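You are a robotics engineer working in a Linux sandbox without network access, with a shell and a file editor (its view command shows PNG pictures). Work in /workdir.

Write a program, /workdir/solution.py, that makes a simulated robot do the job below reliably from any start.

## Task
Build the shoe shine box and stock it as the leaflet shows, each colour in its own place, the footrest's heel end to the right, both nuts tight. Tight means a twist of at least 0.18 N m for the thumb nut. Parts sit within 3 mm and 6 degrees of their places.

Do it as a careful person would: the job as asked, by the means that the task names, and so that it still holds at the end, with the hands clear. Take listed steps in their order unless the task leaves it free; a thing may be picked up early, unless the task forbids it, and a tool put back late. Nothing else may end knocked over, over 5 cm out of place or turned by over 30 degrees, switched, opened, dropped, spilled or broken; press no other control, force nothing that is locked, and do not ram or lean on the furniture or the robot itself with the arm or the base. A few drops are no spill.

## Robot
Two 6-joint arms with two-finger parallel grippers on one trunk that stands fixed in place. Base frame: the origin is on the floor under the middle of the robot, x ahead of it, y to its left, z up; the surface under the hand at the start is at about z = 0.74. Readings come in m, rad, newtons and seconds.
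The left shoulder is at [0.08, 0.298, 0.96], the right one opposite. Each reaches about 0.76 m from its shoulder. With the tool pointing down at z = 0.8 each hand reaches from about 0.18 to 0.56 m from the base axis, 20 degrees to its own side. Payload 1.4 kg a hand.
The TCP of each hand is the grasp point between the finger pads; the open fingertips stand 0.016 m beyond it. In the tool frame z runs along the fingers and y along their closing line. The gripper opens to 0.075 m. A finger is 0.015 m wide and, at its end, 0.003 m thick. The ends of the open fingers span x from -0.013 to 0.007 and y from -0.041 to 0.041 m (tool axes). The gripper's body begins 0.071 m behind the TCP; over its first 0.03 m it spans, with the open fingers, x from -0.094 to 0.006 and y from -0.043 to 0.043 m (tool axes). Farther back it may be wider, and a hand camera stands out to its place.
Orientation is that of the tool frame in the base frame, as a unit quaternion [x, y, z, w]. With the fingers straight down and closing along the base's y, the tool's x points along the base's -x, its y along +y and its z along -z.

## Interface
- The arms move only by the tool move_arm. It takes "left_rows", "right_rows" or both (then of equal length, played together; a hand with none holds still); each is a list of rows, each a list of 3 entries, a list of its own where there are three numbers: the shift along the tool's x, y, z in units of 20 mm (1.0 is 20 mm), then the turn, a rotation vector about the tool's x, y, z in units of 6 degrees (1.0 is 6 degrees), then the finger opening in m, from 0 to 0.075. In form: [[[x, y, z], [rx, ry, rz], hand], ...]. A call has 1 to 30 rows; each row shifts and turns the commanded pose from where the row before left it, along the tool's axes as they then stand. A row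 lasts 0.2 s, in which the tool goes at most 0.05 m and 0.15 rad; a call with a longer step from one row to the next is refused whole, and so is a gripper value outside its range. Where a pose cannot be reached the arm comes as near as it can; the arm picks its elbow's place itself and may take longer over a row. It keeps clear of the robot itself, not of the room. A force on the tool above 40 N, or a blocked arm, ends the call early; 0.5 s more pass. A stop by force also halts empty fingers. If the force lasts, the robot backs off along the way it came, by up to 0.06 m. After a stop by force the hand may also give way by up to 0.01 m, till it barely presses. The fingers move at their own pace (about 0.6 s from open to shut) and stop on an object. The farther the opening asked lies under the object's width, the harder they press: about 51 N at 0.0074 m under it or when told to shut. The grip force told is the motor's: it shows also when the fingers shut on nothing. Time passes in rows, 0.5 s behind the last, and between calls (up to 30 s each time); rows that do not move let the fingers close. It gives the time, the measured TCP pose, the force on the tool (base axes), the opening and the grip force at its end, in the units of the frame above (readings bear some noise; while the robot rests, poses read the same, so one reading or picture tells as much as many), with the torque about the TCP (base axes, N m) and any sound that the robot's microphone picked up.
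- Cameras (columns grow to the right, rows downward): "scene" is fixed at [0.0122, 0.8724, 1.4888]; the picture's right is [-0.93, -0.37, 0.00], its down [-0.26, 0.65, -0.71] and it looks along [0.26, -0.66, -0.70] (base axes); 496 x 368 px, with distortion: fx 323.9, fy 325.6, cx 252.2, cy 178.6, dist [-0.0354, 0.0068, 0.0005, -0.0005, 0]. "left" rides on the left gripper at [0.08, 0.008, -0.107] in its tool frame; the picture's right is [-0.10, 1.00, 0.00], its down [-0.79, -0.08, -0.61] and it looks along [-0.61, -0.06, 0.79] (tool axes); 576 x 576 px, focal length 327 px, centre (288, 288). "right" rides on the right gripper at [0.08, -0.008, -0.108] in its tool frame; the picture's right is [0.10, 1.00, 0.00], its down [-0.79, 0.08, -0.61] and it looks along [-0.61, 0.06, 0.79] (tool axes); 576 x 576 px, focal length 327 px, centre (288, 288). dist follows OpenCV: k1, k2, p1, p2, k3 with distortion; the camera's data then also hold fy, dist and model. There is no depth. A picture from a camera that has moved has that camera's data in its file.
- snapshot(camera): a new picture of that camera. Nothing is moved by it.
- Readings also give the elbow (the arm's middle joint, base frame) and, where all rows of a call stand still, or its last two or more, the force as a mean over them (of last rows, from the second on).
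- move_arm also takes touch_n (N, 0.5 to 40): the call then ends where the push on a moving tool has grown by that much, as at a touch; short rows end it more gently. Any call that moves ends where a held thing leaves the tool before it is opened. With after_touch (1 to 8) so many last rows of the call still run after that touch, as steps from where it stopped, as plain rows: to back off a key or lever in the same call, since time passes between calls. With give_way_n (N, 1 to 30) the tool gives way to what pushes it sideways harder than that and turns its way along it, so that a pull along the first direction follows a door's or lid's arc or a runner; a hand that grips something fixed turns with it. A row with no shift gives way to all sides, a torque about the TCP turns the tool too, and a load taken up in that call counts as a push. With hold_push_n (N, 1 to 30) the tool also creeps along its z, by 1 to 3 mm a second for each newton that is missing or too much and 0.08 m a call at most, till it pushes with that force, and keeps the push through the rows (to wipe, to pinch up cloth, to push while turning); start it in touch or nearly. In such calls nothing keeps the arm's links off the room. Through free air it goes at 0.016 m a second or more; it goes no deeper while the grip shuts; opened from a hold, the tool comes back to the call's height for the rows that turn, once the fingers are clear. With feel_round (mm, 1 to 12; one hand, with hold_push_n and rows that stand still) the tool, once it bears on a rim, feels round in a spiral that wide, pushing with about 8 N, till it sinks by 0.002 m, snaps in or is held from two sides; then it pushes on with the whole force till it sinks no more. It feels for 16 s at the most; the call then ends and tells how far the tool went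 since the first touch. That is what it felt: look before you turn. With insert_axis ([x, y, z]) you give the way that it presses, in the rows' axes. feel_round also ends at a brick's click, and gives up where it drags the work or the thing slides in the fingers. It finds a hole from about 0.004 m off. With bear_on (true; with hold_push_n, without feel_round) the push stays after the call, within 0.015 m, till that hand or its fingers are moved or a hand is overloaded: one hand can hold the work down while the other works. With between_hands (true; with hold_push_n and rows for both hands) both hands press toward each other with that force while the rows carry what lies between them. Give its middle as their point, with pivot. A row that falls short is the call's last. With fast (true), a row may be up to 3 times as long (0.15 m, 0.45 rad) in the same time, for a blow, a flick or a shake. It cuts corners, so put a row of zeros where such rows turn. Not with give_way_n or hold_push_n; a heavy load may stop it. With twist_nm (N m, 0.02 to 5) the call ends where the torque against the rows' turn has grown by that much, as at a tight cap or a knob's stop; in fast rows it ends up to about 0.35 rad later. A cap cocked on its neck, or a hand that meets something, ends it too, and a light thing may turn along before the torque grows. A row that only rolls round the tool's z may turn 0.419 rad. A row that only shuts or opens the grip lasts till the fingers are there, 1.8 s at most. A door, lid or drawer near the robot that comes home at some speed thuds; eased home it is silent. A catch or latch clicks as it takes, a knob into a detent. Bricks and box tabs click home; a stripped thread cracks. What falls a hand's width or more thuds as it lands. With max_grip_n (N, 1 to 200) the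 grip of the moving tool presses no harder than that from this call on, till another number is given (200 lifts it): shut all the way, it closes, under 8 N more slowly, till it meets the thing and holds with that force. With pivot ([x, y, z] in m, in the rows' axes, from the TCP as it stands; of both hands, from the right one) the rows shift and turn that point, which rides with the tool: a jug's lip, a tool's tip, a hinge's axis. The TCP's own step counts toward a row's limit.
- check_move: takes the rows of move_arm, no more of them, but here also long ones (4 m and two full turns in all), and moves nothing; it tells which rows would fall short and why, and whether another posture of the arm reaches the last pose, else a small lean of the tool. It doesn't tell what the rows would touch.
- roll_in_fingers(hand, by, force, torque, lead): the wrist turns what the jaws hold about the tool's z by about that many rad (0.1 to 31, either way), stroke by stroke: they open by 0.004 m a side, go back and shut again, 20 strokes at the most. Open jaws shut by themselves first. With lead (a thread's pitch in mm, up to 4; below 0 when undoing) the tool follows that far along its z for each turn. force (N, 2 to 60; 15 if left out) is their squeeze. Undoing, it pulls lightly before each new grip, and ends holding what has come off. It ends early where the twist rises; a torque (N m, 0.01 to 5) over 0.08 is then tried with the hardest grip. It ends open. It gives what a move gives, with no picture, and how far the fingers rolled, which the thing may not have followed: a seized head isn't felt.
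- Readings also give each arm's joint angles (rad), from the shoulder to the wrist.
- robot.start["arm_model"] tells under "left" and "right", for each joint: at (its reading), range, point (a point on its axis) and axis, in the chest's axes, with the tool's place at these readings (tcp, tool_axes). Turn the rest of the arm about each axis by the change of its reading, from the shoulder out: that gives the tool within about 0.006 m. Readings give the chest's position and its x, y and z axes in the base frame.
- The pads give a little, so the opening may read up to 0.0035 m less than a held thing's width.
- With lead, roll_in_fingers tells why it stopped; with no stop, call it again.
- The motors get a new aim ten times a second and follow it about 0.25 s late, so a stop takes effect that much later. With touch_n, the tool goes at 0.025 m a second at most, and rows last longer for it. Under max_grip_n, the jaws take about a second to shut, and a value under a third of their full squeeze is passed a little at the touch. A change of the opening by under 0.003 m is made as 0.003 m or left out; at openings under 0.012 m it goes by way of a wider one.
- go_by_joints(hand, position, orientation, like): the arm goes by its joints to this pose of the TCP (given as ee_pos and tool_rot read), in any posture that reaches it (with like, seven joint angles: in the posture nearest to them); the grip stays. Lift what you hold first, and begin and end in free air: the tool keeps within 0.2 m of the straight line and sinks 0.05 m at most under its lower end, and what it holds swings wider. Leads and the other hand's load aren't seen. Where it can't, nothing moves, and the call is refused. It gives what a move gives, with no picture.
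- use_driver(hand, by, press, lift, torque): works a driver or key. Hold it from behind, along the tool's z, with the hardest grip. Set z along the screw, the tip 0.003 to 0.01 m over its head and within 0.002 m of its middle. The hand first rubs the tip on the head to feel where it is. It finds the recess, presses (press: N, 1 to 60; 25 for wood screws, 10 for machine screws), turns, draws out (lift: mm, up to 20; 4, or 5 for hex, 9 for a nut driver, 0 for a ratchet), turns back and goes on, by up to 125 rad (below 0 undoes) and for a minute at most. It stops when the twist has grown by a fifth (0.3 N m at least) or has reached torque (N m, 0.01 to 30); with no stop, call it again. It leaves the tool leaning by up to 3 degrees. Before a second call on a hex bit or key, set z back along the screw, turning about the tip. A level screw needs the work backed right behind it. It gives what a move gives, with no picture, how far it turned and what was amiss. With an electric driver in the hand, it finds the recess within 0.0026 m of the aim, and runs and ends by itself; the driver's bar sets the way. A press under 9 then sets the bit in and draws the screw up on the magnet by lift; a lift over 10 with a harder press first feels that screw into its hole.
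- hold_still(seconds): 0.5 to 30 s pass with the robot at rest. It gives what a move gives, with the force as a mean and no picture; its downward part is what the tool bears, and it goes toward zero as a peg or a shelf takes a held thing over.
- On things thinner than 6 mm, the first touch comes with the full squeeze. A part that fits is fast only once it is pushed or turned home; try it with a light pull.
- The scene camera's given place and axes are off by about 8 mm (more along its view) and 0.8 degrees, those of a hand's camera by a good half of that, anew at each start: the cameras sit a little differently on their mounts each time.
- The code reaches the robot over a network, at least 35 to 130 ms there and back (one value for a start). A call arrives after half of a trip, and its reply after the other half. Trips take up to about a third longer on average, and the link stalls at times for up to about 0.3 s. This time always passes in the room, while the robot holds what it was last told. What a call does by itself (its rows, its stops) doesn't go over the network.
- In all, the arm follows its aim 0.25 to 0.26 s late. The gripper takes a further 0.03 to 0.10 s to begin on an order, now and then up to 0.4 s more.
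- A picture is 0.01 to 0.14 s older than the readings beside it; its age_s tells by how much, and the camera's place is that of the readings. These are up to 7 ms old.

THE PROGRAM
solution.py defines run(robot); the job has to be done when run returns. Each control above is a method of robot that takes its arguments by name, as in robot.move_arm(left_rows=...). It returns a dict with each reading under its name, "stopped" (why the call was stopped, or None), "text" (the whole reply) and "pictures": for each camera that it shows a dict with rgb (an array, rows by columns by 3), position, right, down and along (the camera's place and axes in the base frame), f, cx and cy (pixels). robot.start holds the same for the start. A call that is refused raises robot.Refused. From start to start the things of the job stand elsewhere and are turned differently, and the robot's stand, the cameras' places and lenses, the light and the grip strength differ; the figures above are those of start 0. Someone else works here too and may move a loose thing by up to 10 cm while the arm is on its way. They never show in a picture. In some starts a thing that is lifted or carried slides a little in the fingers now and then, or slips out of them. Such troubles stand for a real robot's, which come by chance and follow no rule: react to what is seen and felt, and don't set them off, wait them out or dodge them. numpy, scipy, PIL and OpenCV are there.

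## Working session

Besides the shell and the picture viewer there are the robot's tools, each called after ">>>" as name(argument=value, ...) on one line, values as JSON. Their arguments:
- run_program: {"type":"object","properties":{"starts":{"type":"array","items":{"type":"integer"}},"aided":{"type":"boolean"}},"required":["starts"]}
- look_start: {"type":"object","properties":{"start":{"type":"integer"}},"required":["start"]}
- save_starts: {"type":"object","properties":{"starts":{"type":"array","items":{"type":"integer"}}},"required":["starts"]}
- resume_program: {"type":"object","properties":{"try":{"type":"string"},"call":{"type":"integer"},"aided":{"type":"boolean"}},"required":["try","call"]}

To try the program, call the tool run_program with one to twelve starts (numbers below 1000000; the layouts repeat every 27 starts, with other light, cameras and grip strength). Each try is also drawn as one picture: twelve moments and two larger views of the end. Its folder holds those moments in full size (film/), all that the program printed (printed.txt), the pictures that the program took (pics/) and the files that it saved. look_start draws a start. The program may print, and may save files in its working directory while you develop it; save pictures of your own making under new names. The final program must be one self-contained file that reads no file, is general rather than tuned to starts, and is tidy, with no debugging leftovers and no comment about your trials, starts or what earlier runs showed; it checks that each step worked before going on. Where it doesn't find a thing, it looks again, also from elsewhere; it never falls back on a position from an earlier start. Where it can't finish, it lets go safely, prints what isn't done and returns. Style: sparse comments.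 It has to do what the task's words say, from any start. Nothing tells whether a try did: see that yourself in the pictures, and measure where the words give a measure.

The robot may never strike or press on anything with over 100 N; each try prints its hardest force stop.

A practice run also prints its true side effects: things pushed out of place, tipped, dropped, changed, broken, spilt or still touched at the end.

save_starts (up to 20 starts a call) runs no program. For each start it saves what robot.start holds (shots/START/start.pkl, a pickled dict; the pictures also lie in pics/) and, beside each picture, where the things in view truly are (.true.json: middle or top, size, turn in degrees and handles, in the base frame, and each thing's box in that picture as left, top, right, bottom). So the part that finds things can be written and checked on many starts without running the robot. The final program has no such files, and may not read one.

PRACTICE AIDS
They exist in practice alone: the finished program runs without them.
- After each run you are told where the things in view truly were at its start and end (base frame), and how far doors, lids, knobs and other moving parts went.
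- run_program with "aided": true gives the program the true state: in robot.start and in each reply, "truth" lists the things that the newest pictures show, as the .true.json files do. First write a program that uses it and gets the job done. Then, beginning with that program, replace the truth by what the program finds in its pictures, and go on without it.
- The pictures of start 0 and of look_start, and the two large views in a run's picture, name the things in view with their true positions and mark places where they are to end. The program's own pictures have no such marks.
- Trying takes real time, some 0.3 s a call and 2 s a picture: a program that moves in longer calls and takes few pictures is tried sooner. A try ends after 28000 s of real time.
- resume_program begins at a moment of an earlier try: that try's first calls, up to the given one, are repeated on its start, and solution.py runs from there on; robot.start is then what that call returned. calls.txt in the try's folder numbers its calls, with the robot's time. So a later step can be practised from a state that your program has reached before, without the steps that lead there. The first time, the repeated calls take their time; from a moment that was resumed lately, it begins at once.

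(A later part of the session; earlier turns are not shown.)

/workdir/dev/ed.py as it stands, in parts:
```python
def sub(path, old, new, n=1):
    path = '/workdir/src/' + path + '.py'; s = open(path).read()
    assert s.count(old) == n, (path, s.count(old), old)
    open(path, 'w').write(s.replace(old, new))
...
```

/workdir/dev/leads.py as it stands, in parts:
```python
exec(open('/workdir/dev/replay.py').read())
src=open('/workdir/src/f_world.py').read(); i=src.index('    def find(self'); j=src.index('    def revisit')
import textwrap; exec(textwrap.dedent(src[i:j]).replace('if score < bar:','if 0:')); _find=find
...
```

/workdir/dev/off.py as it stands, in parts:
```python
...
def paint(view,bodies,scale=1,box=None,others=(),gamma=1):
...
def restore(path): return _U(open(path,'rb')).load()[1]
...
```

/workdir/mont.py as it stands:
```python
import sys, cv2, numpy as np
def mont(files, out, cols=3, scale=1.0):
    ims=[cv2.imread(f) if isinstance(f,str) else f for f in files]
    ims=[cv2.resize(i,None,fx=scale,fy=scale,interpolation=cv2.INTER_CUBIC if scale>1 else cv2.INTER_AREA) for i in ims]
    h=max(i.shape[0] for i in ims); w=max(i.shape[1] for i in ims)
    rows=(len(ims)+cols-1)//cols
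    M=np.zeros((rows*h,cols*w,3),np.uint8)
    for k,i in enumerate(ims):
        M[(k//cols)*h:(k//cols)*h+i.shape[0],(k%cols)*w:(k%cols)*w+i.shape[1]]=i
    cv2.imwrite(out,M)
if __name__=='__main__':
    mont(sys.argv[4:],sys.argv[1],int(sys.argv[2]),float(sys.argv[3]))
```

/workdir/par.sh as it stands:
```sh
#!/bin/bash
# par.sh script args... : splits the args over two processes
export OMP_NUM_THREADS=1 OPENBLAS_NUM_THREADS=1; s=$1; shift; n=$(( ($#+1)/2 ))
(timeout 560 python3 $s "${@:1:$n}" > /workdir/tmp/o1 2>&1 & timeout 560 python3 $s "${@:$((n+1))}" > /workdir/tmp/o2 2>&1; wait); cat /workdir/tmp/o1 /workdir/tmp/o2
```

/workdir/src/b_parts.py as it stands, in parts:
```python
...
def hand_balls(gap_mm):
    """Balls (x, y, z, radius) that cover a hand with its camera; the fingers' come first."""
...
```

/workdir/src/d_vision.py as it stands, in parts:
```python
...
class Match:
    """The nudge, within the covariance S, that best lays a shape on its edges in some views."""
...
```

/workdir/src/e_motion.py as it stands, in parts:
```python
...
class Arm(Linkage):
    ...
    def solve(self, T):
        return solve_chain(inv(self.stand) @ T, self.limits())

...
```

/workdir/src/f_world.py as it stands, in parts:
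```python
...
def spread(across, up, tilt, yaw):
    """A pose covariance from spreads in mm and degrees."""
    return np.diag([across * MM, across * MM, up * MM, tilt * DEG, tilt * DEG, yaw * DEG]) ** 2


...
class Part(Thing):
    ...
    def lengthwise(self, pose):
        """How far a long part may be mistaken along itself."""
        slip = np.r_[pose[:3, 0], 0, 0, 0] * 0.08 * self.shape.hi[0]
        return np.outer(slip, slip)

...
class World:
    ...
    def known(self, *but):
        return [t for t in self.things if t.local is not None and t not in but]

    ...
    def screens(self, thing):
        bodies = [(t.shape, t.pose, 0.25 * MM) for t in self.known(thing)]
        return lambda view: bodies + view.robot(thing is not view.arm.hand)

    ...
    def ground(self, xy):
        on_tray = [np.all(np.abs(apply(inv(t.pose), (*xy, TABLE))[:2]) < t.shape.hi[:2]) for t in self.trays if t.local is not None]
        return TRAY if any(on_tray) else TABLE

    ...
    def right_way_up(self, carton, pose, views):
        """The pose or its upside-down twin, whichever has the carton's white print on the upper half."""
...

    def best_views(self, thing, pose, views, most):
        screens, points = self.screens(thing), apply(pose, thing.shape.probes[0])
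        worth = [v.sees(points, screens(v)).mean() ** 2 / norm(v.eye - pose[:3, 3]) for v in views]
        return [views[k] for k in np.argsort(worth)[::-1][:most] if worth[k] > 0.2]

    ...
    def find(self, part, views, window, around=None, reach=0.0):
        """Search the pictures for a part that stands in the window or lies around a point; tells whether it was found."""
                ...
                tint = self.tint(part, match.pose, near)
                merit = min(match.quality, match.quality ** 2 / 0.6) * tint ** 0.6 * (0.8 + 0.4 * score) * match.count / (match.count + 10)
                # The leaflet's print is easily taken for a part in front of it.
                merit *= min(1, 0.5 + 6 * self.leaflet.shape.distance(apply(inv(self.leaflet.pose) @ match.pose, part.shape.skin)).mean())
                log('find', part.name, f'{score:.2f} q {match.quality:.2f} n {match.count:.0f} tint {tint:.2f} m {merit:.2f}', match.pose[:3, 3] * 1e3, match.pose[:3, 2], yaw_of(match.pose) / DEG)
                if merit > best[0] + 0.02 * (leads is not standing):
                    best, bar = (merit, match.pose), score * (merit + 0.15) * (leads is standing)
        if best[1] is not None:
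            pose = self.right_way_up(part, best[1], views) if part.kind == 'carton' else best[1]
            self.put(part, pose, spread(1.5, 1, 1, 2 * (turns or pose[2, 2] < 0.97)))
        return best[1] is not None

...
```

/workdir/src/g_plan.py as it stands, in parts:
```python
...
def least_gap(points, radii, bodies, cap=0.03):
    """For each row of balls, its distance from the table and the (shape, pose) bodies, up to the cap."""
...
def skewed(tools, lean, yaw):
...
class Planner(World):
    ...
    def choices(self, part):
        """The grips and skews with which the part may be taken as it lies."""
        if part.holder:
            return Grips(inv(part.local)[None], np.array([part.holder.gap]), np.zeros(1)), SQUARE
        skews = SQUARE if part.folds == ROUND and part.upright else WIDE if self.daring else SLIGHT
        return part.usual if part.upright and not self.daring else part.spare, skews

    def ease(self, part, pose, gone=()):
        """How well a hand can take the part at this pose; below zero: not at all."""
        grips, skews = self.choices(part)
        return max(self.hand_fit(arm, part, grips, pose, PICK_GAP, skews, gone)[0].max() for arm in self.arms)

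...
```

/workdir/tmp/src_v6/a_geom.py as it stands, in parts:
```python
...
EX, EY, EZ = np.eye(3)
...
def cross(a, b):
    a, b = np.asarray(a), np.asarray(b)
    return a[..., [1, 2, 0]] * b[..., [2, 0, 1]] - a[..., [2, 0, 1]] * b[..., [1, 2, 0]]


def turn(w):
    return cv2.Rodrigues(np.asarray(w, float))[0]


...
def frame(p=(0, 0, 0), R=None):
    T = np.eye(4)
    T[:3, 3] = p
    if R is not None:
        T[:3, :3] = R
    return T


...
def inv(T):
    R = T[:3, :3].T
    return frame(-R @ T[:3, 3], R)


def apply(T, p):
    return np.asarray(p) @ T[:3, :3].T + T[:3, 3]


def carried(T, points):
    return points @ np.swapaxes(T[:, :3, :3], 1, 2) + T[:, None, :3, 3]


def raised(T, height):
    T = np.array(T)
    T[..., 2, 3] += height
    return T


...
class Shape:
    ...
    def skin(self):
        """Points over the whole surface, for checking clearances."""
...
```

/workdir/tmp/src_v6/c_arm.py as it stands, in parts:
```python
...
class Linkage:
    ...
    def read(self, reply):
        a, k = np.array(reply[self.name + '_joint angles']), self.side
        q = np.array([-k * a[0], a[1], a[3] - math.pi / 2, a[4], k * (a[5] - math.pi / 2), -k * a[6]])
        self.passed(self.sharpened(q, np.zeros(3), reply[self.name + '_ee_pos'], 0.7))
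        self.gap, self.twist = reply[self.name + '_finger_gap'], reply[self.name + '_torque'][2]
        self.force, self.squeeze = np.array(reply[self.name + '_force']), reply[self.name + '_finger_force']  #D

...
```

```bash
cd /workdir; cat src/i_job.py src/z_run.py
```

```text
# ---------------------------------------------------------------- the job

# The leaflet's steps as (part, x, y, z, yaw, height of the rim that it passes), in the box's frame; in mm and degrees.
STEPS = ([('long divider', 0, 30, 10.3, 0, 40)] + [('short divider', x, 30, 10.3, 90, 40) for x in (44.5, -44.5)]
         + [(f'{colour} brush', x, -0.25, 9, 0, 40) for colour, x in (('black', -89.05), ('brown', 0), ('natural', 89.05))]
         + [(name, x, 60.25, 9, 0, 40) for name, x in (('blue carton', -89.05), ('flask', 0), ('green carton', 89.05))]
         + [(f'{colour} jar', x, -63.1, 22, 0, 40) for colour, x in (('black', -75.1), ('brown', -25), ('oxblood', 25), ('neutral', 75.1))]
         + [('black dauber', -119.15, -63.1, 12, 0, 40), ('natural dauber', 119.15, -63.1, 12, 0, 40)]
         + [('upright', x, 0, 11, 0, 40) for x in (153.2, -153.2)] + [('footrest', 0, 0, 122, 0, 148.8)]
         + [('nut', x, 0, 141, 0, 148.8) for x in (-153.3, 153.3)])
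STOCKED = 15
BOARD, PITCH, NUT_GAP, BEAR = 0.134, 0.001, 0.038, 0.007


def landings(part, depth):
    """How a part may come to rest over its seat: in it, or if it is a divider, with either end left on the rim."""
    lean = depth / 2 / part.shape.hi[0]
    return np.array([np.eye(4)] + [frame(depth / 2 * EZ, turn(EY * lean * k)) for k in (1, -1) if part.kind in DIVIDERS])


class Job(Handler):
    def error(self, part, goal):
        """Where the part is, as a nudge from its goal; both are in the box's frame."""
        pose = inv(self.box.pose) @ part.pose
        d = offset(pose, goal)
        if part.folds == ROUND:
            d[3:] = cross(EZ, pose[:3, 2]) if pose[2, 2] > 0 else EX
        return d

    def sits(self, part, seat, play=0.0023):
        across, tilt = (play, 4) if part.kind in LOOSE else (0.005, 5)
        up = 0.01 if part.kind == 'nut' else 0.0026 if part.kind in DIVIDERS else 0.005
        errors = [np.abs(self.error(part, goal)) for goal in seat @ part.twins[:2]]
        return any(norm(d[:2]) < across and d[2] < up and d[3:].max() < tilt * DEG for d in errors)

    def wriggle(self, arm, tool, inset):
        """Bear on the rim, now more and now less, and sweep from side to side, working outward from inset before the pose."""
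        press, out = arm.rates(tool[:3, 3]) @ droop(arm.angles), unit((tool[:3, 3] - arm.stand[:3, 3]) * (1, 1, 0))
        press /= -press[2]
        start = shifted(nudged(tool, BEAR * press), -inset * out)
        d = offset(raised(tool, -BEAR), start)
        n = 8 * int(2 + norm(d[:3]) / 0.0014)
        poses = [shifted(nudged(start, d * k / n + 0.0025 * math.sin(0.625 * math.pi * k) * press),
                         0.006 * math.sin(0.25 * math.pi * k) * cross(EZ, out)) for k in range(n + 1)]
        self.go(arm, np.clip(arm.solve(np.array(poses))[0], *arm.limits()), None, learn=False)

    def mates(self, part, goal):
        """The fitted parts on which this one is to sit; they have some play."""
        kinds = {'footrest': ['upright'], 'nut': ['footrest', 'upright']}.get(part.kind, [])
        mates = [p for kind in kinds for p in self.parts if p.kind == kind and p.seat is not None and p.seat[0, 3] * goal[0, 3] >= 0]
        for mate in mates:
            self.put(mate, self.box.pose @ mate.seat, spread(0.2, 0.3, 0.55, 0.6) if mate.kind == 'upright' else spread(1.3, 0.3, 0.2, 0.5), self.box)
        return mates

    def alight(self, part, goal, height, tolerance, beyond):
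        """Inch the wrist till the part is in line, then lower it past the height by the shoulder alone."""
        arm, scale = part.holder, np.array([1, 1, 0 if part.folds == ROUND else 0.7 * part.shape.hi[:2].max()])
        lift, low, before = 0.005, 0.0015, np.zeros(3)
        for left in range(10, -1, -1):
            d, J = self.error(part, goal), np.kron(np.eye(2), self.box.pose[:3, :3].T) @ arm.rates(part.pose[:3, 3])
            above, fall = d[2] - height, J[:, 1] / J[2, 1]
            miss, A = (d - fall * above)[[0, 1, 5]] * scale, (J - np.outer(fall, J[2]))[[0, 1, 5], 3:] * scale[:, None]
            step = -np.linalg.solve(A.T @ A + 1e-4 * np.eye(3), A.T @ miss)
            step *= np.abs(step) * np.linalg.norm(A, axis=0) > tolerance * (1.5 - 0.07 * left)
            log('  inch', miss * 1e3, above * 1e3, step * 1e3)
            stuck = norm(before) > 0.0015 and norm(miss - before) < 0.3 * norm(before)
            low, before = min(above + 0.002, 0.006) if stuck else low, np.zeros(3)
            if left and (norm(miss) > (0.005 if left == 10 else 0.009) or not low < above < low + 0.0085):
                lift = np.clip(lift + 0.5 * (low + 0.0035 - above), 0.003, 0.014)
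                self.slide(arm, self.box.pose @ raised(goal, height + lift) @ inv(part.local), learn=False)
            elif left and step.any():
                before = miss
                self.go(arm, [arm.angles + np.r_[0, 0, 0, np.clip(step, -0.015, 0.015)]], 0.02, learn=False)
            else:
                break
        self.go(arm, [arm.angles - np.eye(6)[1] * max(above + beyond, 0) / J[2, 1]], 0.004, learn=False)

    def put_in(self, part, seat, depth):
        """Lower the held part by depth into its seat in the box, and let go."""
        arm, loose, goal = part.holder, part.kind in LOOSE, seat

        def error():
            return self.error(part, goal)

        def on_rim():
            return depth - 0.004 < error()[2] < depth + 0.005

        def tool(height):
            return self.box.pose @ raised(goal, height) @ inv(part.local)

        def hover():
            return self.lifted(arm, arm.solve(tool(depth + 0.005))[0], 0.024)

        self.travel(arm, hover())
        for attempt in range(5):
            mates = self.mates(part, seat)
            if self.observe(arm, mates) is False:
                self.seek_box()
                raise Trouble('the box had moved')
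            if arm.solve(np.array([tool(0), tool(depth)]))[1].min() < 0.01:
                raise Trouble(f'the {part.name} cannot be put in as it is held')
            self.slide(arm, tool(depth + 0.005))
            self.observe(arm, mates, across=attempt or part.kind in DIVIDERS)
            if part.kind == 'nut':
                goal = frame(apply(mates[-1].local, STUD) - depth * EZ, seat[:3, :3])
            log('low', error() * 1e3, *[apply(m.local, STUD) * 1e3 for m in mates if m.kind == 'upright'])
            self.alight(part, goal, depth, 0.0012 if loose else 0.00035, BEAR)
            log('tried', error() * 1e3, arm.force)
            for inset in () if loose else (0, 0.004):
                if on_rim() or (not inset and part.kind in DIVIDERS + ('footrest',)):
                    self.wriggle(arm, tool(depth), inset)
                    log('wriggled', error() * 1e3, arm.force)
            if loose and error()[2] < depth - 0.003:
                self.slide(arm, tool(0.005), pace=0.008, learn=False)
                self.observe(arm)
                if error()[2] < 0.01:
                    self.alight(part, goal, 0, 0.0007, 0.003)
            for sink in (0.004, 0.025):
                if 0.002 + 0.1 * sink < error()[2] < depth - 0.003 and norm(error()[:2]) < 0.01:
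                    self.slide(arm, tool(-sink), pace=0.008, learn=False)
                    log('down', error() * 1e3, arm.force)
            arm.anchor()
            self.loosen(self.box, spread(0.4, 0, 0, 0.15))
            self.loosen_in_hand(part, 1 if part.kind in DIVIDERS else 0.4)
            self.observe(arm, mates, strained=True)
            log('seen', error() * 1e3)
            if error()[2] < (0.004 if loose else max(0.004, 0.4 * depth)) and norm(error()[:2]) < 0.004:
                return self.release(part, self.box, self.box.pose @ goal @ landings(part, depth))
            if part.kind == 'nut' and abs(error()[2] - depth) < 0.004:
                self.touch(part, mates[-1], STUD)
                log('touched', error() * 1e3)
            self.slide(arm, raised(arm.pose, max(0.008, depth + 0.005 - error()[2])), arm.tool_at(hover()), pace=0.012, learn=False)
        raise Trouble(f'the {part.name} does not go in')

    def take(self, part, end, stops, direct):
        """Plan the next leg, with smaller margins if need be, and have the part in hand for it; None if it had to be pushed first."""
        for self.daring in (False, True):
            push = self.plan_push(part)
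            leg = push or self.plan(part, end, stops, direct)
            self.daring = False
            if push:
                log('PUSH', part.name, push[0].name, push[1][0, :3, 3] * 1e3, push[0].solve(push[1][0])[0] / DEG, offset(push[2][-1], push[2][0]) * 1e3)
                return self.push(part, *push)
            if leg.arm:
                log('PLAN', part.name, leg.merit, leg.arm.name, leg.grasp[:3, 3] * 1e3, leg.width * 1e3, math.acos(-leg.grasp[2, 2]) / DEG, leg.skew, leg.spot is not None and leg.spot[:3, 3] * 1e3, leg.taker is not None)
                if not part.holder:
                    self.pick(part, leg)
                return leg
            log('PLAN none')
        if not part.holder:
            self.lose(part)
        raise Trouble(f'the {part.name} cannot be reached')

    def set_aside(self, part):
        """Bring the part one leg nearer to a roomy spot; tells whether it is there."""
        if part.local is None:
            self.seek(part)
        spots = self.roomy_spots(part)
        leg = self.take(part, spots[0], spots, False)
        if not leg:
            return False
        if leg.taker:
            return self.hand_over(part, leg)
        self.put_down(part, leg.spot @ leg.twin)
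        return part.local is not None

    def advance(self, part, seat, depth, direct):
        """Bring the part one leg nearer to its seat; tells whether it is there."""
        if part.local is None:
            self.seek(part)
        if not part.holder:
            if self.sits(part, seat):
                self.put(part, part.pose, part.doubt(0.7, 0.7, 0.7, 0.7), self.box)
                part.seat = seat
                return True
            if norm(offset(self.box.pose, self.berth) * (1, 1, 0, 0, 0, 0.2)) > 0.03:
                return self.persist('moving the box', lambda _: self.move_box())
            if blocker := self.blocker(part, self.box.pose @ seat):
                return self.persist(f'setting the {blocker.name} aside', lambda _: self.set_aside(blocker))
        x, stops = seat[0, 3], []
        if part.kind == 'upright' and x > 0 and part.parent is not self.box:
            stops = [flat(-x, 0, seat[2, 3])]
        if part.kind == 'nut' and part.pose[2, 3] < TABLE + 0.1:
            stops = [flat(u, 0, BOARD + 0.0078) for u in (0, -0.05)]
        leg = self.take(part, self.box.pose @ seat, [self.box.pose @ stop for stop in stops], direct or not part.holder)
        if not leg:
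            return False
        if leg.taker:
            self.hand_over(part, leg)
        elif leg.spot is None:
            self.put_in(part, seat @ leg.twin, depth)
            log('RESULT', part.name, part.local is not None and self.error(part, seat @ leg.twin) * 1e3)
        elif part.kind == 'upright' and leg.spot[2, 3] > TRAY + 0.003:
            self.put_in(part, stops[0] @ leg.twin, depth)
        else:
            self.put_down(part, leg.spot @ leg.twin)

    def persist(self, what, action, most=16):
        """Repeat an action till it tells that it is done, getting over troubles on the way."""
        troubles = 0
        for _ in range(most):
            try:
                if action(troubles):
                    return
            except (Trouble, ValueError, self.robot.Refused):
                log('TROUBLE', what, excuse())
                troubles += 1
                self.regain()
        raise Lost(f'{what} failed again and again')

    def open_steps(self, count=len(STEPS)):
        steps = [(name, flat(x * MM, y * MM, z * MM, yaw * DEG), (rim - z) * MM) for name, x, y, z, yaw, rim in STEPS[:count]]
        return [step for step in steps if not any(np.array_equal(p.seat, step[1]) and (p.kind != 'nut' or p.tight) for p in self.parts)]

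    def install(self, name, seat, depth):
        end = apply(self.box.pose, seat[:3, 3])
        part = min((p for p in self.parts if p.name == name and p.seat is None), key=lambda p: 9 if p.local is None else norm(p.pose[:3, 3] - end))
        self.persist(f'fitting the {name}', lambda troubles: self.advance(part, seat, depth, troubles % 3 < 2) and (name != 'nut' or self.tighten(part)))
        save(f's{CALLS[0]}', self)

    def stroke(self, nut):
        """The arm that turns the nut farthest in one go, and the poses of its tool on the way."""
        best, middle = (0, None, None), np.r_[nut.pose[:2, 3], TABLE + BOARD + 0.012]
        bodies = self.solids(nut)
        for arm, tilt in itertools.product(self.arms, range(0, 22, 3)):
            tools = np.array([tool_down(*middle, -yaw, tilt) for yaw in range(0, 720, 10)]) @ frame(-PAD * EZ)
            angles, room = arm.solve(tools)
            fine = (np.minimum(room, arm.solve(raised(tools, 0.009))[1]) > 0.025) & (np.diff(angles[:, 5], prepend=-9) > 0)
            fine &= self.clearance(arm, angles, bodies, 0.026) > 0.0005
            free = self.clearance(arm, angles, bodies, NUT_GAP) > 0.001
            for k in np.flatnonzero(fine[:36] & free[:36]):
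                n = np.cumprod(fine[k:k + 19]).sum()
                best = max(best, (n + 3 * free[k + n - 1] + room[k:k + n].min() - 0.3 * tilt, arm, tools[k:k + n]), key=lambda b: b[0])
        if best[0] < 5:
            raise Trouble('the nut cannot be reached')
        return best[1:]

    def nut_height(self, arm, nut):
        """Look at the nut on its stud; tells how far it is above the footrest."""
        view, mates = self.picture(arm), self.mates(nut, nut.seat)
        if self.track(view, self.box, 0.45, spread(2, 0, 0, 1)) is False:
            self.seek_box()
            raise Trouble('the box had moved')
        self.track(view, mates[0])
        hole = mates[0].pose @ flat(nut.seat[0, 3], 0, 0.012)
        self.put(nut, raised(hole, 0.003), spread(0.7, 4, 0.6, 0), self.box)
        if self.track(view, nut, 0.45) is False:
            self.lose(nut)
            raise Trouble('the nut is not on its stud')
        log('nut at', offset(nut.pose, hole) * 1e3)
        return nut.pose[2, 3] - hole[2, 3]

    def snug(self, arm, nut):
        """Turn on in small steps with a firm grip; tells whether the nut got tight."""
        arm.grip(0, max_grip_n=200)
        axis, start, lead, twists = frame(nut.pose[:3, 3]), arm.pose, arm.q + arm.trim(arm.q) - arm.angles, [0]
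        for k in range(1, 14):
            angles, room = arm.solve(axis @ flat(0, 0, 0, -0.045 * k) @ inv(axis) @ start)
            if room < 0.01 or arm.send([angles + lead] * 3):
                break
            twists.append(arm.twist)
            log('snug', offset(arm.pose, start) * 1e3, (arm.aim - arm.q) * 1e3, arm.twist * 1e3, arm.force)
            if twists[-1] > 0.37 and sum(twists[-2:]) > 0.68:
                return True
        return False

    def tighten(self, nut):
        arm, tools = self.stroke(nut)
        log('stroke', arm.name, len(tools), math.acos(-tools[0][2, 2]) / DEG)
        self.park(self.other(arm))
        before = nut.pose[:3, 3]
        self.travel(arm, self.lifted(arm, arm.solve(tools[0])[0], 0.035), NUT_GAP)
        height = self.nut_height(arm, nut)
        tools = frame((nut.pose[:3, 3] - before) * (1, 1, 0)) @ tools
        self.slide(arm, raised(tools[0], 0.018), tools[0], pace=0.012)
        for k in range(500 // len(tools)):
            arm.grip(0, max_grip_n=20)
            if abs(arm.gap - 0.026) > 0.004:
                raise Trouble('the nut was missed')
            stopped = arm.glide(arm.line(*raised(tools[1:], -0.003)), 0.044, learn=False, twist_nm=0.15)
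            reached = min(range(len(tools)), key=lambda i: abs(offset(arm.pose, tools[i])[5]))
            height -= PITCH * reached / 36
            log('turned', k, reached, height * 1e3, arm.gap * 1e3, offset(arm.pose, tools[reached]) * 1e3, arm.twist * 1e3)
            if stopped and height > 0.003 and self.nut_height(arm, nut) > 0.004:
                # It binds above the footrest: ease it back rather than force the thread.
                arm.glide(arm.line(*tools[reached::-1]), 0.03, learn=False)
            elif stopped and self.snug(arm, nut):
                arm.anchor()
                arm.grip(NUT_GAP)
                self.rise(arm, 0.035)
                log('TIGHT')
                nut.tight = self.nut_height(arm, nut) < 0.004
                return nut.tight
            elif stopped:
                arm.anchor()
            arm.grip(NUT_GAP)
            reached = min(range(len(tools)), key=lambda i: abs(offset(arm.pose, tools[i])[5]))
            self.slide(arm, *raised(tools[reached:0:-1], 0.009), tools[0], pace=0.044)
        raise Trouble('the nut does not get tight')

    def inspect(self):
        """Look the stock over, and mark what no longer sits in its place."""
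        views, seated = [], [p for p in self.parts if p.seat is not None and p.kind in STOCK]
        for arm in self.arms:
            self.overlook(arm, patch(self.box.pose, *sorted((0.03 * arm.side, -0.14 * arm.side)), -0.08, 0.08, 0.04), views, 2, 0.22)
        if not self.track(views[-1], self.box, 0.45):
            return self.seek_box()
        for part in seated:
            self.loosen(part, part.doubt(1.5, 0.5, 0.5, 2))
        self.revisit(views, [self.box] + seated)
        for part in seated:
            match = Match(self.best_views(part, part.pose, views, 3), part.shape, part.pose, part.doubt(0.5, 0.5, 0.5, 0.5), self.screens(part))
            log('INSPECT', part.name, f'{match.quality:.2f} n {match.count:.0f}', min((self.error(part, part.seat @ t) for t in part.twins), key=norm) * 1e3)
            if match.quality < 0.35 and match.count > 30:
                self.lose(part)
            elif not self.sits(part, part.seat, 0.0026):
                part.seat = None
        return True

    def complete(self, count):
        """Do what is open of the first steps; tells whether a look afterwards finds them all done."""
        while steps := self.open_steps(count):
            self.install(*steps[0])
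        return self.inspect() and not self.open_steps(count)

    def work(self):
        self.persist('looking round', lambda _: self.survey())
        self.persist('moving the box', lambda _: self.move_box())
        save('box', self)
        self.persist('stocking the box', lambda _: self.complete(STOCKED), 5)
        self.persist('fitting the footrest', lambda _: self.complete(len(STEPS)), 5)

    def let_go(self, arm):
        """Lower what the hand holds till it touches something, and open the fingers."""
        path, gap = arm.line(raised(arm.pose, TABLE - arm.pose[2, 3])), arm.gap
        free = np.cumprod(self.clearance(arm, path, self.obstacles(arm)) > 0).sum()
        arm.glide(path[:free + 1], 0.012)
        arm.grip(gap + PICK_GAP)
        self.lose(arm.held)
        arm.glide(arm.line(arm.tool_at(self.lifted(arm, arm.angles, 0.06))), 0.015)

    def wind_up(self):
        """Put down what is still held, and take both hands clear."""
        for part in [arm.held for arm in self.arms if arm.held]:
            with suppress(Lost):
                self.persist('putting down', lambda _: not part.holder or self.set_aside(part), 4)
        for arm in self.arms:
            if arm.held:
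                self.let_go(arm)
            with suppress(Lost):
                self.persist('drawing back', lambda _: self.park(arm) or True, 4)


def run(robot):
    job = Job(robot)
    try:
        job.work()
    except Lost as reason:
        print(f'Stopped: {reason}.')
    job.wind_up()
    left = [name for name, _, _ in job.open_steps()]
    print('Not done: ' + ', '.join(left) + '.' if left else 'The box is built and stocked, and both nuts are tight.')
```

```bash
cd /workdir; sed -n '/^class Match/,/^class Thing/p' src/d_vision.py; cat dev/off.py | head -70; cat dev/full.py dev/head.py; ls runs/028_start76 | head -40; ls tmp/*.py | tail -30
```

```text
class Match:
    """The nudge, within the covariance S, that best lays a shape on its edges in some views."""

    def __init__(self, views, shape, pose, S, others):
        self.views, self.shape, self.start, self.S, self.others = views, shape, pose, S, others
        self.quality = self.count = self.surprise = 0.0
        self.nudge = np.zeros(6)
        best = None
        for guess in self._guesses():
            trial = self._settle(guess)
            if trial and (best is None or trial[0] > best[0]):
                best = trial
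        if best:
            _, self.quality, self.count, self.surprise, self.nudge, self.H, self.g = best
        self.pose, self.enough = nudged(pose, self.nudge), self.count >= min(25, 0.15 * shape.edges[:, 13].sum())

    def _outlines(self, d):
        pose = nudged(self.start, d)
        found = (Outline(v, self.shape, pose, self.others(v)) for v in self.views)
        return [o for o in found if o.count > 3]

    def _guesses(self):
        outlines = self._outlines(np.zeros(6))
        if not outlines:
            return []
        counts = np.array([o.count for o in outlines])
        counts /= counts.sum()
        metric = sum(o.metric() * c for o, c in zip(outlines, counts))
        values, vectors = np.linalg.eigh(self.S)
        root = vectors * np.sqrt(np.maximum(values, 0))
        gains, axes = np.linalg.eigh(root.T @ metric @ root)
        root, gains = root @ axes, np.sqrt(np.maximum(gains, 1e-9))
        if gains[-1] < 0.6:
            return [np.zeros(6)]
        rng = np.random.default_rng(0)
        radius = gains[-1]
        u = rng.normal(size=(int(np.clip(250 * radius, 300, 2500)), 6)) * np.minimum(1.4, 0.4 + 2.5 * gains / radius)
        while True:
            radius *= 0.45
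            d = u @ root.T
            merit = sum(o.score(d, max(0.9, 0.55 * radius)) * c for o, c in zip(outlines, counts)) - 0.003 * (u * u).sum(1)
            u = u[np.argsort(-merit)]
            kept = []
            for row in u[:400]:
                if len(kept) < 24 and (not kept or (((row - kept) * gains) ** 2).sum(1).min() > max(0.7, 0.5 * radius) ** 2):
                    kept.append(row)
            if radius < 0.6:
                break
            u = np.repeat(kept, 40, 0)
            u += rng.normal(size=u.shape) * np.minimum(0.6, 0.7 * radius / gains) * (np.arange(len(u)) % 40 > 0)[:, None]
        chosen = kept[:1]
        for row in kept:
            if len(chosen) < 3 and (((row - chosen) * gains) ** 2).sum(1).min() > 2.0 ** 2:
                chosen.append(row)
        return np.array(chosen) @ root.T

    def _settle(self, d):
        for reach in (3.5, 2.5, 2, 2):
            outlines = self._outlines(d)
            if not outlines:
                return None
            H, g, met = (sum(x) for x in zip(*(o.equations(reach) for o in outlines)))
            g = g + H @ d
            u = np.linalg.solve(np.eye(6) + H @ self.S, g)
            d = self.S @ u
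        count, surprise = sum(o.count for o in outlines), float(u @ d)
        return met / (count + 5) - 0.003 * surprise, met / count, count, surprise, d, H, g


class Thing:
import sys,pickle,glob,time,os
sys.path.insert(0,'/workdir')
for _f in sorted(glob.glob('/workdir/src/[a-y]_*.py')): exec(compile(open(_f).read(),_f,'exec'))
np.set_printoptions(precision=2,suppress=True,linewidth=200)
from mont import mont
def load(f): return pickle.load(open(f,'rb'))
def paint(view,bodies,scale=1,box=None,others=(),gamma=1):
    im=view.rgb[:,:,::-1]
    if gamma!=1: im=(255*(im/255.)**gamma).astype(np.uint8)
    im=cv2.resize(im,None,fx=scale,fy=scale,interpolation=cv2.INTER_CUBIC)
    for sh,T in bodies:
        o=Outline(view,sh,T,list(others)+[(s,P,.25*MM) for s,P in bodies if P is not T])
        if o.count:
            for p in o.uv: cv2.circle(im,tuple(((p+.5)*scale*16-8).astype(int).tolist()),8 if scale<2 else 12,(0,255,0),-1,cv2.LINE_AA,4)
    if box: x0,y0,x1,y1=box;im=im[::-1,::-1][int(y0*scale):int(y1*scale),int(x0*scale):int(x1*scale)][::-1,::-1]
    return np.ascontiguousarray(im[::-1,::-1])
VERBOSE=True
def log(*a):
    if VERBOSE: print(*[(f'{x:.1f}' if isinstance(x,float) else (np.round(x,1) if isinstance(x,np.ndarray) else x)) for x in a])
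class Fake:
    def __init__(s,start): s.start=start;s.next=None
    def snapshot(s,camera): return s.next
class _U(pickle.Unpickler):
    def persistent_load(s,k): return None if k=='robot' else globals()[k]
def _fat(s,d): s.__dict__.update(d);s.light=cv2.GaussianBlur(LINEAR[s.rgb],(0,0),.7)
View.__setstate__=_fat
Shape.bores=[]
def restore(path): return _U(open(path,'rb')).load()[1]
def last(n,name): return sorted(glob.glob(f'/workdir/runs/*_start{n}/{name}'))[-1]
import json
def pic(run,call):
    d=sorted(glob.glob('/workdir/runs/'+run+'*'))[0];fs=sorted((f for f in glob.glob(d+'/pics/*.png') if 'scene' not in f),key=lambda f:int(f.split('/')[-1].split('_')[0]))
    calls=[int(l.split()[0]) for l in open(d+'/calls.txt') if 'snapshot' in l]
    f=fs[len(fs)-len(calls)+calls.index(call)]
    j=json.load(open(f[:-4]+'.json')); j['rgb']=cv2.imread(f)[:,:,::-1].copy(); j['name']=f.split('_')[-1][:-4]
    return j
def view_at(job,run,call):
    """Rebuilds the View of a snapshot call, setting the arm's joints from the camera's pose."""
    j=pic(run,call); arm=job.left if j['name']=='left' else job.right
    arm.q=solve_chain(inv(arm.foot)@camera_of(j)@inv(arm.mount))[0]
    job.robot=Fake(None); job.robot.next={'pictures':{arm.name:j}}
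    return job.picture(arm)
def snaps(run):
    d=sorted(glob.glob('/workdir/runs/'+run+'*'))[0]
    return [int(l.split()[0]) for l in open(d+'/calls.txt') if 'snapshot' in l]
import traceback
def excuse():
    e=sys.exc_info()[1]
    return str(e) if isinstance(e,Trouble) else traceback.format_exc()
def at(run,call):
    """The job as it stood at a snapshot, with that view."""
    d=sorted(glob.glob('/workdir/runs/'+run+'*'))[0]; job=restore(d+'/box.pk'); f=open(d+'/states.pk','rb')
    while True:
        c,name,arms,things,P=pickle.load(f)
        if c>=call: break
    job.belief.P=P; all_=job.arms+job.things
    for a,r in zip(job.arms,arms): a.q,a.slack,a.errors,a.gap,a.opening=r; a.held=None; a.aim=a.q
    for t,(n,col,loc,par,seat) in zip(job.things,things):
        t.name,t.colour,t.local,t.parent,t.seat=n,col,loc,None if par is None else all_[par],seat
        if par is not None and par<2: all_[par].held=t
        if isinstance(t,Part): g=Part(t.kind); t.holds=[t.local]; t.unsure=False; t.usual,t.spare,t.shape,t.weight=g.usual,g.spare,g.shape,g.weight
    arm=job.left if name=='left' else job.right
    return job,View(arm,pic(run,c),[(s,T,-6*MM) for s,T in job.other(arm).bodies()])
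def layouts():
    L={}
    for f in sorted(glob.glob('/workdir/runs/*/box.pk')):
        r=f.split('/')[-2]; L[int(r.split('start')[1])%27]=r
    return dict(sorted(L.items()))
_run = run
def run(robot):
    watchdog(9000)
    _run(Spy(robot)); print(CALLS[0], 'calls', f'{time.time() - T0:.0f}s')


import pickle, time, os, sys, json
np.set_printoptions(precision=1, suppress=True, linewidth=200)
LOG = open('log.txt', 'w'); T0 = time.time(); CALLS = [0, 0.0]
def log(*a):
    print(f'[{CALLS[0]}]', *[(f'{x:.1f}' if isinstance(x, float) else (np.round(x, 1) if isinstance(x, np.ndarray) else x)) for x in a], file=LOG, flush=True)
class Spy:
    def __init__(s, robot): s.r = robot; s.start = robot.start; s.Refused = robot.Refused; s.truth = robot.start.get('truth'); s.last = None
    def __getattr__(s, name):
        f = getattr(s.r, name)
        def g(**k):
            CALLS[0] += 1
            out = f(**k)
            if out.get('truth'): s.truth = out['truth']
            if name != 'snapshot':
                s.last = out
                extra = [l for l in out['text'].split('\n') if l and not re.match(r'(clock|left_|right_|chest|truth|\w+ joints allow)', l)]
                if extra: log('  said', name, ' | '.join(extra)[:330])
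            return out
        return g
class Pk(pickle.Pickler):
    def persistent_id(s, o):
        if isinstance(o, Spy): return 'robot'
        if isinstance(o, type) and globals().get(o.__name__) is o and o.__module__ == Spy.__module__: return o.__name__
def save(name, obj):
    with open(name + '.pk', 'wb') as f: Pk(f).dump((CALLS[0], obj))
    log('saved', name, f'{time.time() - T0:.0f}s cpu {time.process_time():.0f}s')
def restore(path, robot):
    u = pickle.Unpickler(open(path, 'rb'))
    class U(pickle.Unpickler):
        def persistent_load(s, k): return robot if k == 'robot' else globals()[k]
    CALLS[0], obj = U(open(path, 'rb')).load()
    return obj
def _lean(s):
    return {k: v for k, v in s.__dict__.items() if k not in ('light', 'edge_distance', 'cells', 'open_air')}
def _fat(s, d):
    s.__dict__.update(d); s.light = cv2.GaussianBlur(LINEAR[s.rgb], (0, 0), 0.7)
View.__getstate__, View.__setstate__ = _lean, _fat
import re, traceback
def excuse():
    e = sys.exc_info()[1]
    return str(e) if isinstance(e, Trouble) else traceback.format_exc()
STATES = open('states.pk', 'wb')
_picture = World.picture
def _pictured(s, arm, *a, **k):
    v = _picture(s, arm, *a, **k)
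    all_ = s.arms + s.things
    pickle.dump((CALLS[0], arm.name, [(x.q, x.slack, x.errors.copy(), x.gap, x.opening) for x in s.arms],
                 [(t.name, t.colour, t.local, None if t.parent is None else all_.index(t.parent), getattr(t, 'seat', None)) for t in s.things], s.belief.P), STATES); STATES.flush()
    return v
World.picture = _pictured
import threading
def watchdog(seconds):
    t = threading.Timer(seconds, lambda: (log('WATCHDOG'), os._exit(1))); t.daemon = True; t.start()
box.pk
calls.txt
film
film.png
log.txt
pics
printed.txt
s146.pk
s77.pk
seek189.pk
seek199.pk
seek209.pk
seek219.pk
seek229.pk
seek239.pk
seek249.pk
seek259.pk
seek269.pk
seek279.pk
seek289.pk
seek299.pk
seek309.pk
solution.py
states.pk
tmp/drop.py
tmp/e.py
tmp/o.py
tmp/pinch.py
tmp/q.py
tmp/q2.py
tmp/q3.py
tmp/s.py
tmp/s2.py
tmp/sol_018.py
tmp/sum.py
tmp/t.py
tmp/t1.py
tmp/t2.py
tmp/t3.py
tmp/t4.py
tmp/t5.py
tmp/t6.py
tmp/wr.py
```

```bash
cd /workdir; export OMP_NUM_THREADS=1 OPENBLAS_NUM_THREADS=1; cat tmp/q3.py | head -30; ls runs/*/seek*.pk | awk -F/ '{print $2}' | sort | uniq -c
```

```text
import sys; sys.path.insert(0,"/workdir")
import pickle,numpy as np,cv2
from mont import mont
from scipy.optimize import least_squares
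np.set_printoptions(precision=1,suppress=True,linewidth=200)
grid=np.linspace(-30,30,601)
def upd(kind,z,dq,de):
    if kind==0: return np.clip(z+dq/de,-1,1)
    s=np.sign(dq); return s+(z-s)*np.exp(-np.abs(dq)/de)
def sim(p,d,j,kind):
    b,F,de,Fc=p; z=0; res=[]
    for _,n,q0,a0,aim,q1,q2 in d:
        f=grid+b+F*upd(kind,z,grid,de)+Fc*np.tanh(grid/0.3)
        dq=np.interp((aim-q0)[j]*1e3,f,grid)
        res.append(dq-(q1-q0)[j]*1e3)
        z=upd(kind,z,(q2-q0)[j]*1e3,de)
    return np.array(res[2:])

exec(open('/workdir/dev/off.py').read())
np.set_printoptions(precision=2)

ps=np.exp(np.linspace(np.log(.5),np.log(30),1500)); P={k:0 for k in ('cart','aim','q','row')}; cr=[]; byn={1:[],3:[],6:[]}
for run in ('019_start7','019_start25'):
    D=pickle.load(open(f'/workdir/runs/{run}/id.pk','rb'))
    for arm in ('left','right'):
        d=[x for x in D if x[0]==arm]
        R=np.array([least_squares(sim,[0,5,2,2],args=(d,j,1),bounds=([-20,0,.1,0],[20,40,40,30])).fun for j in range(6)]).T
        T,pts,ax=chain(d[0][2]); J=np.vstack([cross(ax,T[:3,3]-pts).T,ax.T]); d=d[2:]
        C=R@J.T; A=np.array([x[4] for x in d]); Q=np.array([x[5] for x in d]); X=chain(A)[0][:,:3,3]*1e3
        rows=np.array([(inv(chain(x[3])[0])@chain(x[4])[0])[:3,3]/x[1] for x in d])*1e3
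      2 020_start14
     16 020_start18
     26 020_start3
      7 021_start1
      8 021_start2
     15 024_start11
     10 024_start4
      1 024_start5
     15 028_start54
     14 028_start62
      3 028_start65
      6 028_start67
      2 028_start71
      8 028_start73
      1 028_start75
     13 028_start76
      4 028_start78
      1 029_start20
```

```bash
cd /workdir; export OMP_NUM_THREADS=1 OPENBLAS_NUM_THREADS=1; cat > tmp/e.py <<'E'
exec(open('/workdir/dev/ed.py').read())
sub('src/f_world.py','''    def best_views(self''','''    def grounded(self, part, pose, views):
        """Fit a lying part anew on the ground, level if that will do, unless it lies on something."""
        middle, k = apply(pose, part.shape.middle), np.abs(pose[2, :3]).argmax()
        level = frame(middle, turn(cross(pose[:3, k] * np.sign(pose[2, k]), EZ))) @ frame(-middle) @ pose
        lifts = [max(self.ground(p[:2]) - p[2] for p in apply(T, part.shape.skin[:100])) for T in (level, pose)]
        if lifts[1] < -0.003:
            return pose
        fits = [Match(self.best_views(part, pose, views, 4), part.shape, raised(T, lift), spread(5, 0.3, 0.3, 2) + part.lengthwise(T), self.screens(part))
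                for T, lift in zip((level, pose), lifts)]
        log('grounded', np.array(lifts) * 1e3, [f'{m.quality:.2f}' for m in fits])
        return fits[int(fits[1].quality > fits[0].quality + 0.08)].pose

    def best_views(self''')
sub('src/f_world.py','''            pose = self.right_way_up(part, best[1], views) if part.kind == 'carton' else best[1]
''','''            pose = best[1] if best[1][2, 2] > 0.97 else self.grounded(part, best[1], views)
            pose = self.right_way_up(part, pose, views) if part.kind == 'carton' else pose
''')
E
cat dev/ed.py; python3 tmp/e.py; cat > tmp/t.py <<'E'
exec(open('/workdir/dev/off.py').read())
_log=log
def log(*a):
    if a[0]=='grounded': _log(*a)
for f in sys.argv[1:]:
    job,views,part=restore(f)
    for t in job.parts:
        g=Part(t.kind); t.holds=[];t.unsure=False; t.usual,t.spare,t.shape,t.weight=g.usual,g.spare,g.shape,g.weight
    n=len(views); reach={4:.05,10:.09,16:.2,22:.3}.get(n,.09)
    around=part.last
    ok=job.find(part,views,(frame(around),*(-0.07-2*reach,0.07+2*reach)*2),around,reach)
    if ok:
        es=[]
        for job.daring in (False,True): es.append(job.ease(part,part.pose))
        print(f[5:],part.name,n,(apply(part.pose,part.shape.middle)*1e3).round(),part.pose[2,:3],'low',round(apply(part.pose,part.shape.skin)[:,2].min()*1e3,1),'ease',np.round(es,2),flush=True)
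    else: print(f[5:],part.name,n,'none')
E
timeout 550 ./par.sh tmp/t.py runs/028_start76/seek{189,199,209,219,229}.pk runs/028_start{65,67,71,75,78}/seek*.pk | cut -c1-200
```

```text
def sub(path, old, new, n=1):
    path = '/workdir/src/' + path + '.py'; s = open(path).read()
    assert s.count(old) == n, (path, s.count(old), old)
    open(path, 'w').write(s.replace(old, new))
def cut(path, start, end, new):
    path = '/workdir/src/' + path + '.py'; s = open(path).read()
    assert s.count(start) == 1, (path, s.count(start), start)
    i = s.index(start); j = len(s) if end is None else s.index(end, i + 1)
    open(path, 'w').write(s[:i] + new + s[j:])
028_start76/seek189.pk short divider 4 [229.  42. 739.] [0.02 1.   0.02] low 734.8 ease [-0.91 -0.27]
028_start76/seek199.pk short divider 4 [229.  41. 738.] [0.02 1.   0.02] low 733.4 ease [-0.91 -0.27]
028_start76/seek209.pk short divider 4 [229.  41. 738.] [0.02 1.   0.02] low 733.5 ease [-0.91 -0.27]
028_start76/seek219.pk short divider 4 [229.  44. 744.] [-0.01  1.    0.07] low 739.9 ease [0.98 0.98]
028_start76/seek229.pk short divider 4 [229.  41. 738.] [0.02 1.   0.02] low 733.6 ease [-0.91 -0.27]
028_start65/seek151.pk black brush 4 [ 585. -133.  767.] [-0.   -0.01  1.  ] low 743.5 ease [1.26 1.26]
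028_start65/seek262.pk blue carton 4 [752. -46. 771.] [-0.   -0.01  1.  ] low 738.8 ease [-0.91  0.52]
028_start65/seek293.pk blue carton 4 [758. -45. 771.] [0.   0.02 1.  ] low 738.9 ease [0.86 0.76]
028_start67/seek1212.pk black brush 4 [375.  90. 774.] [0.01 0.01 1.  ] low 749.8 ease [-0.91 -0.27]
028_start67/seek1222.pk black brush 4 [376.  91. 770.] [-0.02  0.05  1.  ] low 744.9 ease [-0.91 -0.27]
028_start67/seek1232.pk black brush 4 [376.  88. 772.] [-0.    0.02  1.  ] low 747.5 ease [-0.91 -0.27]
028_start67/seek143.pk short divider 4 [ 255. -134.  742.] [ 0.  1. -0.] low 739.8 ease [0.71 0.83]
028_start67/seek437.pk blue carton 4 [ 677. -268.  772.] [-0.01  0.    1.  ] low 739.9 ease [1.21 1.21]
028_start67/seek479.pk flask 4 [ 563. -407.  786.] [ 0.01 -0.    1.  ] low 745.4 ease [1.26 1.26]
028_start71/seek289.pk green carton 4 [ 523. -218.  776.] [-0.01 -0.01  1.  ] low 743.7 ease [1.21 1.21]
028_start71/seek717.pk nut 4 [357. 372. 750.] [0.01 0.   1.  ] low 744.4 ease [1.08 1.08]
028_start75/seek839.pk nut 4 [436. 311. 750.] [-0. -0.  1.] low 744.5 ease [1.07 1.07]
028_start78/seek114.pk short divider 4 [542. 127. 756.] [0.   0.02 1.  ] low 741.2 ease [1.21 1.21]
028_start78/seek178.pk black brush 4 [ 493. -179.  767.] [-0. -0.  1.] low 743.4 ease [1.26 1.26]
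028_start78/seek384.pk green carton 4 [ 771. -172.  772.] [0.   0.01 1.  ] low 739.6 ease [1.12 1.11]
028_start78/seek400.pk green carton 4 [ 771. -172.  772.] [0.   0.01 1.  ] low 739.6 ease [1.13 1.08]Traceback (most recent call last):
  File "/workdir/tmp/e.py", line 2, in <module>
    sub('src/f_world.py','''    def best_views(self''','''    def grounded(self, part, pose, views):
    ~~~^^^^^^^^^^^^^^^^^^^^^^^^^^^^^^^^^^^^^^^^^^^^^^^^^^^^^^^^^^^^^^^^^^^^^^^^^^^^^^^^^^^^^^^^^^^^^
            """Fit a lying part anew on the ground, level if that will do, unless it lies on something."""
            ^^^^^^^^^^^^^^^^^^^^^^^^^^^^^^^^^^^^^^^^^^^^^^^^^^^^^^^^^^^^^^^^^^^^^^^^^^^^^^^^^^^^^^^^^^^^^^
    ...<9 lines>...
    
    
        def best_views(self''')
        ^^^^^^^^^^^^^^^^^^^^^^^
  File "<string>", line 2, in sub
FileNotFoundError: [Errno 2] No such file or directory: '/workdir/src/src/f_world.py.py'
```

```bash
cd /workdir; export OMP_NUM_THREADS=1 OPENBLAS_NUM_THREADS=1; sed -i "s#'src/f_world.py'#'f_world'#" tmp/e.py; python3 tmp/e.py; timeout 570 ./par.sh tmp/t.py runs/028_start76/seek{189,199,209,219,229,239,249}.pk runs/028_start67/seek143.pk $(ls runs/028_start73/seek*.pk | head -4) $(ls runs/024_start4/seek*.pk | head -6) $(ls runs/021_start1/seek*.pk | head -4)| cut -c1-200; grep -n "INSPECT black brush\|RESULT black brush" runs/028_start67/log.txt | cut -c1-150
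```

```text
grounded [3.5 5.2] ['0.82', '0.74']
028_start76/seek189.pk short divider 4 [229.  43. 742.] [-0.  1. -0.] low 739.7 ease [-0.91  0.67]
grounded [4.8 6.6] ['0.81', '0.74']
028_start76/seek199.pk short divider 4 [229.  43. 743.] [-0.  1. -0.] low 739.9 ease [-0.91  0.68]
grounded [4.7 6.5] ['0.75', '0.66']
028_start76/seek209.pk short divider 4 [229.  43. 742.] [-0.  1. -0.] low 739.8 ease [-0.91  0.69]
grounded [-1.8  0.1] ['0.83', '0.82']
028_start76/seek219.pk short divider 4 [229.  43. 743.] [-0.  1. -0.] low 739.9 ease [0.71 0.71]
grounded [4.7 6.4] ['0.80', '0.71']
028_start76/seek229.pk short divider 4 [229.  43. 742.] [-0.  1. -0.] low 739.9 ease [0.71 0.71]
grounded [4.2 5.9] ['0.80', '0.75']
028_start76/seek239.pk short divider 4 [229.  43. 742.] [-0.  1. -0.] low 739.9 ease [-0.91  0.7 ]
grounded [4.9 6.8] ['0.77', '0.72']
028_start76/seek249.pk short divider 4 [229.  43. 742.] [-0.  1. -0.] low 739.9 ease [-0.91  0.7 ]
grounded [0.1 0.2] ['0.75', '0.75']
028_start67/seek143.pk short divider 4 [ 255. -134.  742.] [ 0.  1. -0.] low 739.8 ease [0.72 0.83]
grounded [-0.6 -0.1] ['0.83', '0.84']
028_start73/seek283.pk short divider 4 [ 512. -110.  743.] [0. 1. 0.] low 740.3 ease [-0.91 -0.27]
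grounded [-0.4 -0.2] ['0.77', '0.78']
028_start73/seek300.pk short divider 4 [ 509. -110.  743.] [-0.  1. -0.] low 740.2 ease [-0.91 -0.27]
grounded [-0.2  0. ] ['0.86', '0.86']
028_start73/seek311.pk short divider 4 [ 509. -110.  743.] [-0. -1.  0.] low 740.0 ease [-0.91 -0.27]
grounded [0.1 0.3] ['0.86', '0.86']
028_start73/seek321.pk short divider 4 [ 509. -110.  742.] [-0. -1. -0.] low 739.9 ease [-0.91 -0.27]
grounded [1.7 2.3] ['0.77', '0.76']
024_start4/seek195.pk green carton 4 [ 826. -202.  771.] [-0.   -0.01  1.  ] low 738.3 ease [-0.91 -0.27]
024_start4/seek205.pk green carton 4 [ 827. -201.  771.] [-0.01 -0.02  1.  ] low 737.9 ease [-0.91 -0.27]
grounded [1.5 2.1] ['0.83', '0.81']
024_start4/seek215.pk green carton 4 [ 827. -201.  771.] [-0.   -0.01  1.  ] low 738.4 ease [-0.91 -0.27]
024_start4/seek225.pk green carton 4 [ 827. -201.  771.] [0.01 0.01 1.  ] low 738.2 ease [-0.91 -0.27]
024_start4/seek235.pk green carton 4 [ 827. -201.  771.] [-0.01 -0.02  1.  ] low 738.2 ease [-0.91 -0.27]
024_start4/seek245.pk green carton 4 [ 827. -201.  771.] [0.01 0.02 1.  ] low 738.0 ease [-0.91 -0.27]
021_start1/seek120.pk short divider 4 [414. 455. 763.] [0.   0.03 1.  ] low 748.0 ease [1.2 1.2]
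021_start1/seek293.pk upright 4 [586. 493. 765.] [-1.   -0.01  0.  ] low 757.1 ease [1.25 1.25]
grounded [-7.4 -0. ] ['0.38', '0.77']
021_start1/seek313.pk upright 4 [478. 247. 759.] [-0.97 -0.03 -0.23] low 740.1 ease [1.04 0.99]
021_start1/seek381.pk footrest 4 [472. 324. 767.] [ 0.   -0.01  1.  ] low 753.7 ease [1.21 1.21]
864:[367] RESULT black brush [ 1.6 -0.5 -0.  -9.8 24.3  6. ]
1598:[710] INSPECT black brush 0.55 n 220 [  1.2  -1.4  -0.4 -10.8   4.9  -7.1]
2562:[1201] INSPECT black brush 0.74 n 87 [  2.1  -2.7  -0.5 -12.1   2.4   2.5]
2742:[1241] INSPECT black brush 0.72 n 87 [  2.5  -0.3  -1.1  41.5 -11.9  -4.4]
```

```bash
cd /workdir; export OMP_NUM_THREADS=1 OPENBLAS_NUM_THREADS=1; cat > tmp/t1.py <<'E'
exec(open('/workdir/dev/off.py').read())
VERBOSE=False
job,views,part=restore('runs/028_start73/seek311.pk')
for t in job.parts:
    g=Part(t.kind); t.holds=[];t.unsure=False; t.usual,t.spare,t.shape,t.weight=g.usual,g.spare,g.shape,g.weight
print((inv(job.box.pose)@part.pose).round(3)); print(part.pose.round(3))
job.daring=True
g,sk=job.choices(part)
for arm in job.arms:
    sq=part.pose@part.twins[:,None]@g.grasps
    tools=np.array([skewed(sq,*s) for s in sk]); room=arm.solve(tools)[1]
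    ok=(room>0.02)&(np.abs(sq[...,2,1])<.7)
    print(arm.name,ok.sum(),sorted(set(np.round(np.degrees(np.arccos(-tools[ok][:,2,2]))))))
    if ok.any():
        balls=hand_balls(42)
        for nm,b in [('table',[])]+[(t.name,[(t.shape,t.pose)]) for t in job.known()]:
            fr=least_gap(carried(tools[ok],balls[:,:3]),balls[:,3]*1.06,b,.006)
            if nm=='table': base=fr>-0.0015; print(nm,base.sum())
            elif (fr>-0.0015).sum()<base.sum(): print(nm,(fr>-0.0015).sum())
mont([paint(v,[(part.shape,part.pose)]) for v in views[:2]],'tmp/a.png',2,1)
E
python3 tmp/t1.py
```

```text
[[-1.   -0.    0.06  0.07]
 [ 0.06  0.04  1.    0.11]
 [-0.    1.   -0.04  0.  ]
 [ 0.    0.    0.    1.  ]]
[[ 0.07  0.04  1.    0.49]
 [ 1.   -0.   -0.07 -0.11]
 [-0.    1.   -0.04  0.74]
 [ 0.    0.    0.    1.  ]]
left 228 [np.float64(10.0), np.float64(18.0), np.float64(30.0), np.float64(32.0), np.float64(45.0), np.float64(46.0), np.float64(47.0), np.float64(60.0), np.float64(61.0), np.float64(75.0), np.float64(76.0), np.float64(90.0), np.float64(105.0)]
table 0
right 676 [np.float64(2.0), np.float64(10.0), np.float64(14.0), np.float64(15.0), np.float64(18.0), np.float64(20.0), np.float64(21.0), np.float64(30.0), np.float64(31.0), np.float64(32.0), np.float64(33.0), np.float64(45.0), np.float64(46.0), np.float64(47.0), np.float64(60.0), np.float64(61.0), np.float64(75.0), np.float64(90.0)]
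table 92
box 2
short divider 84
```

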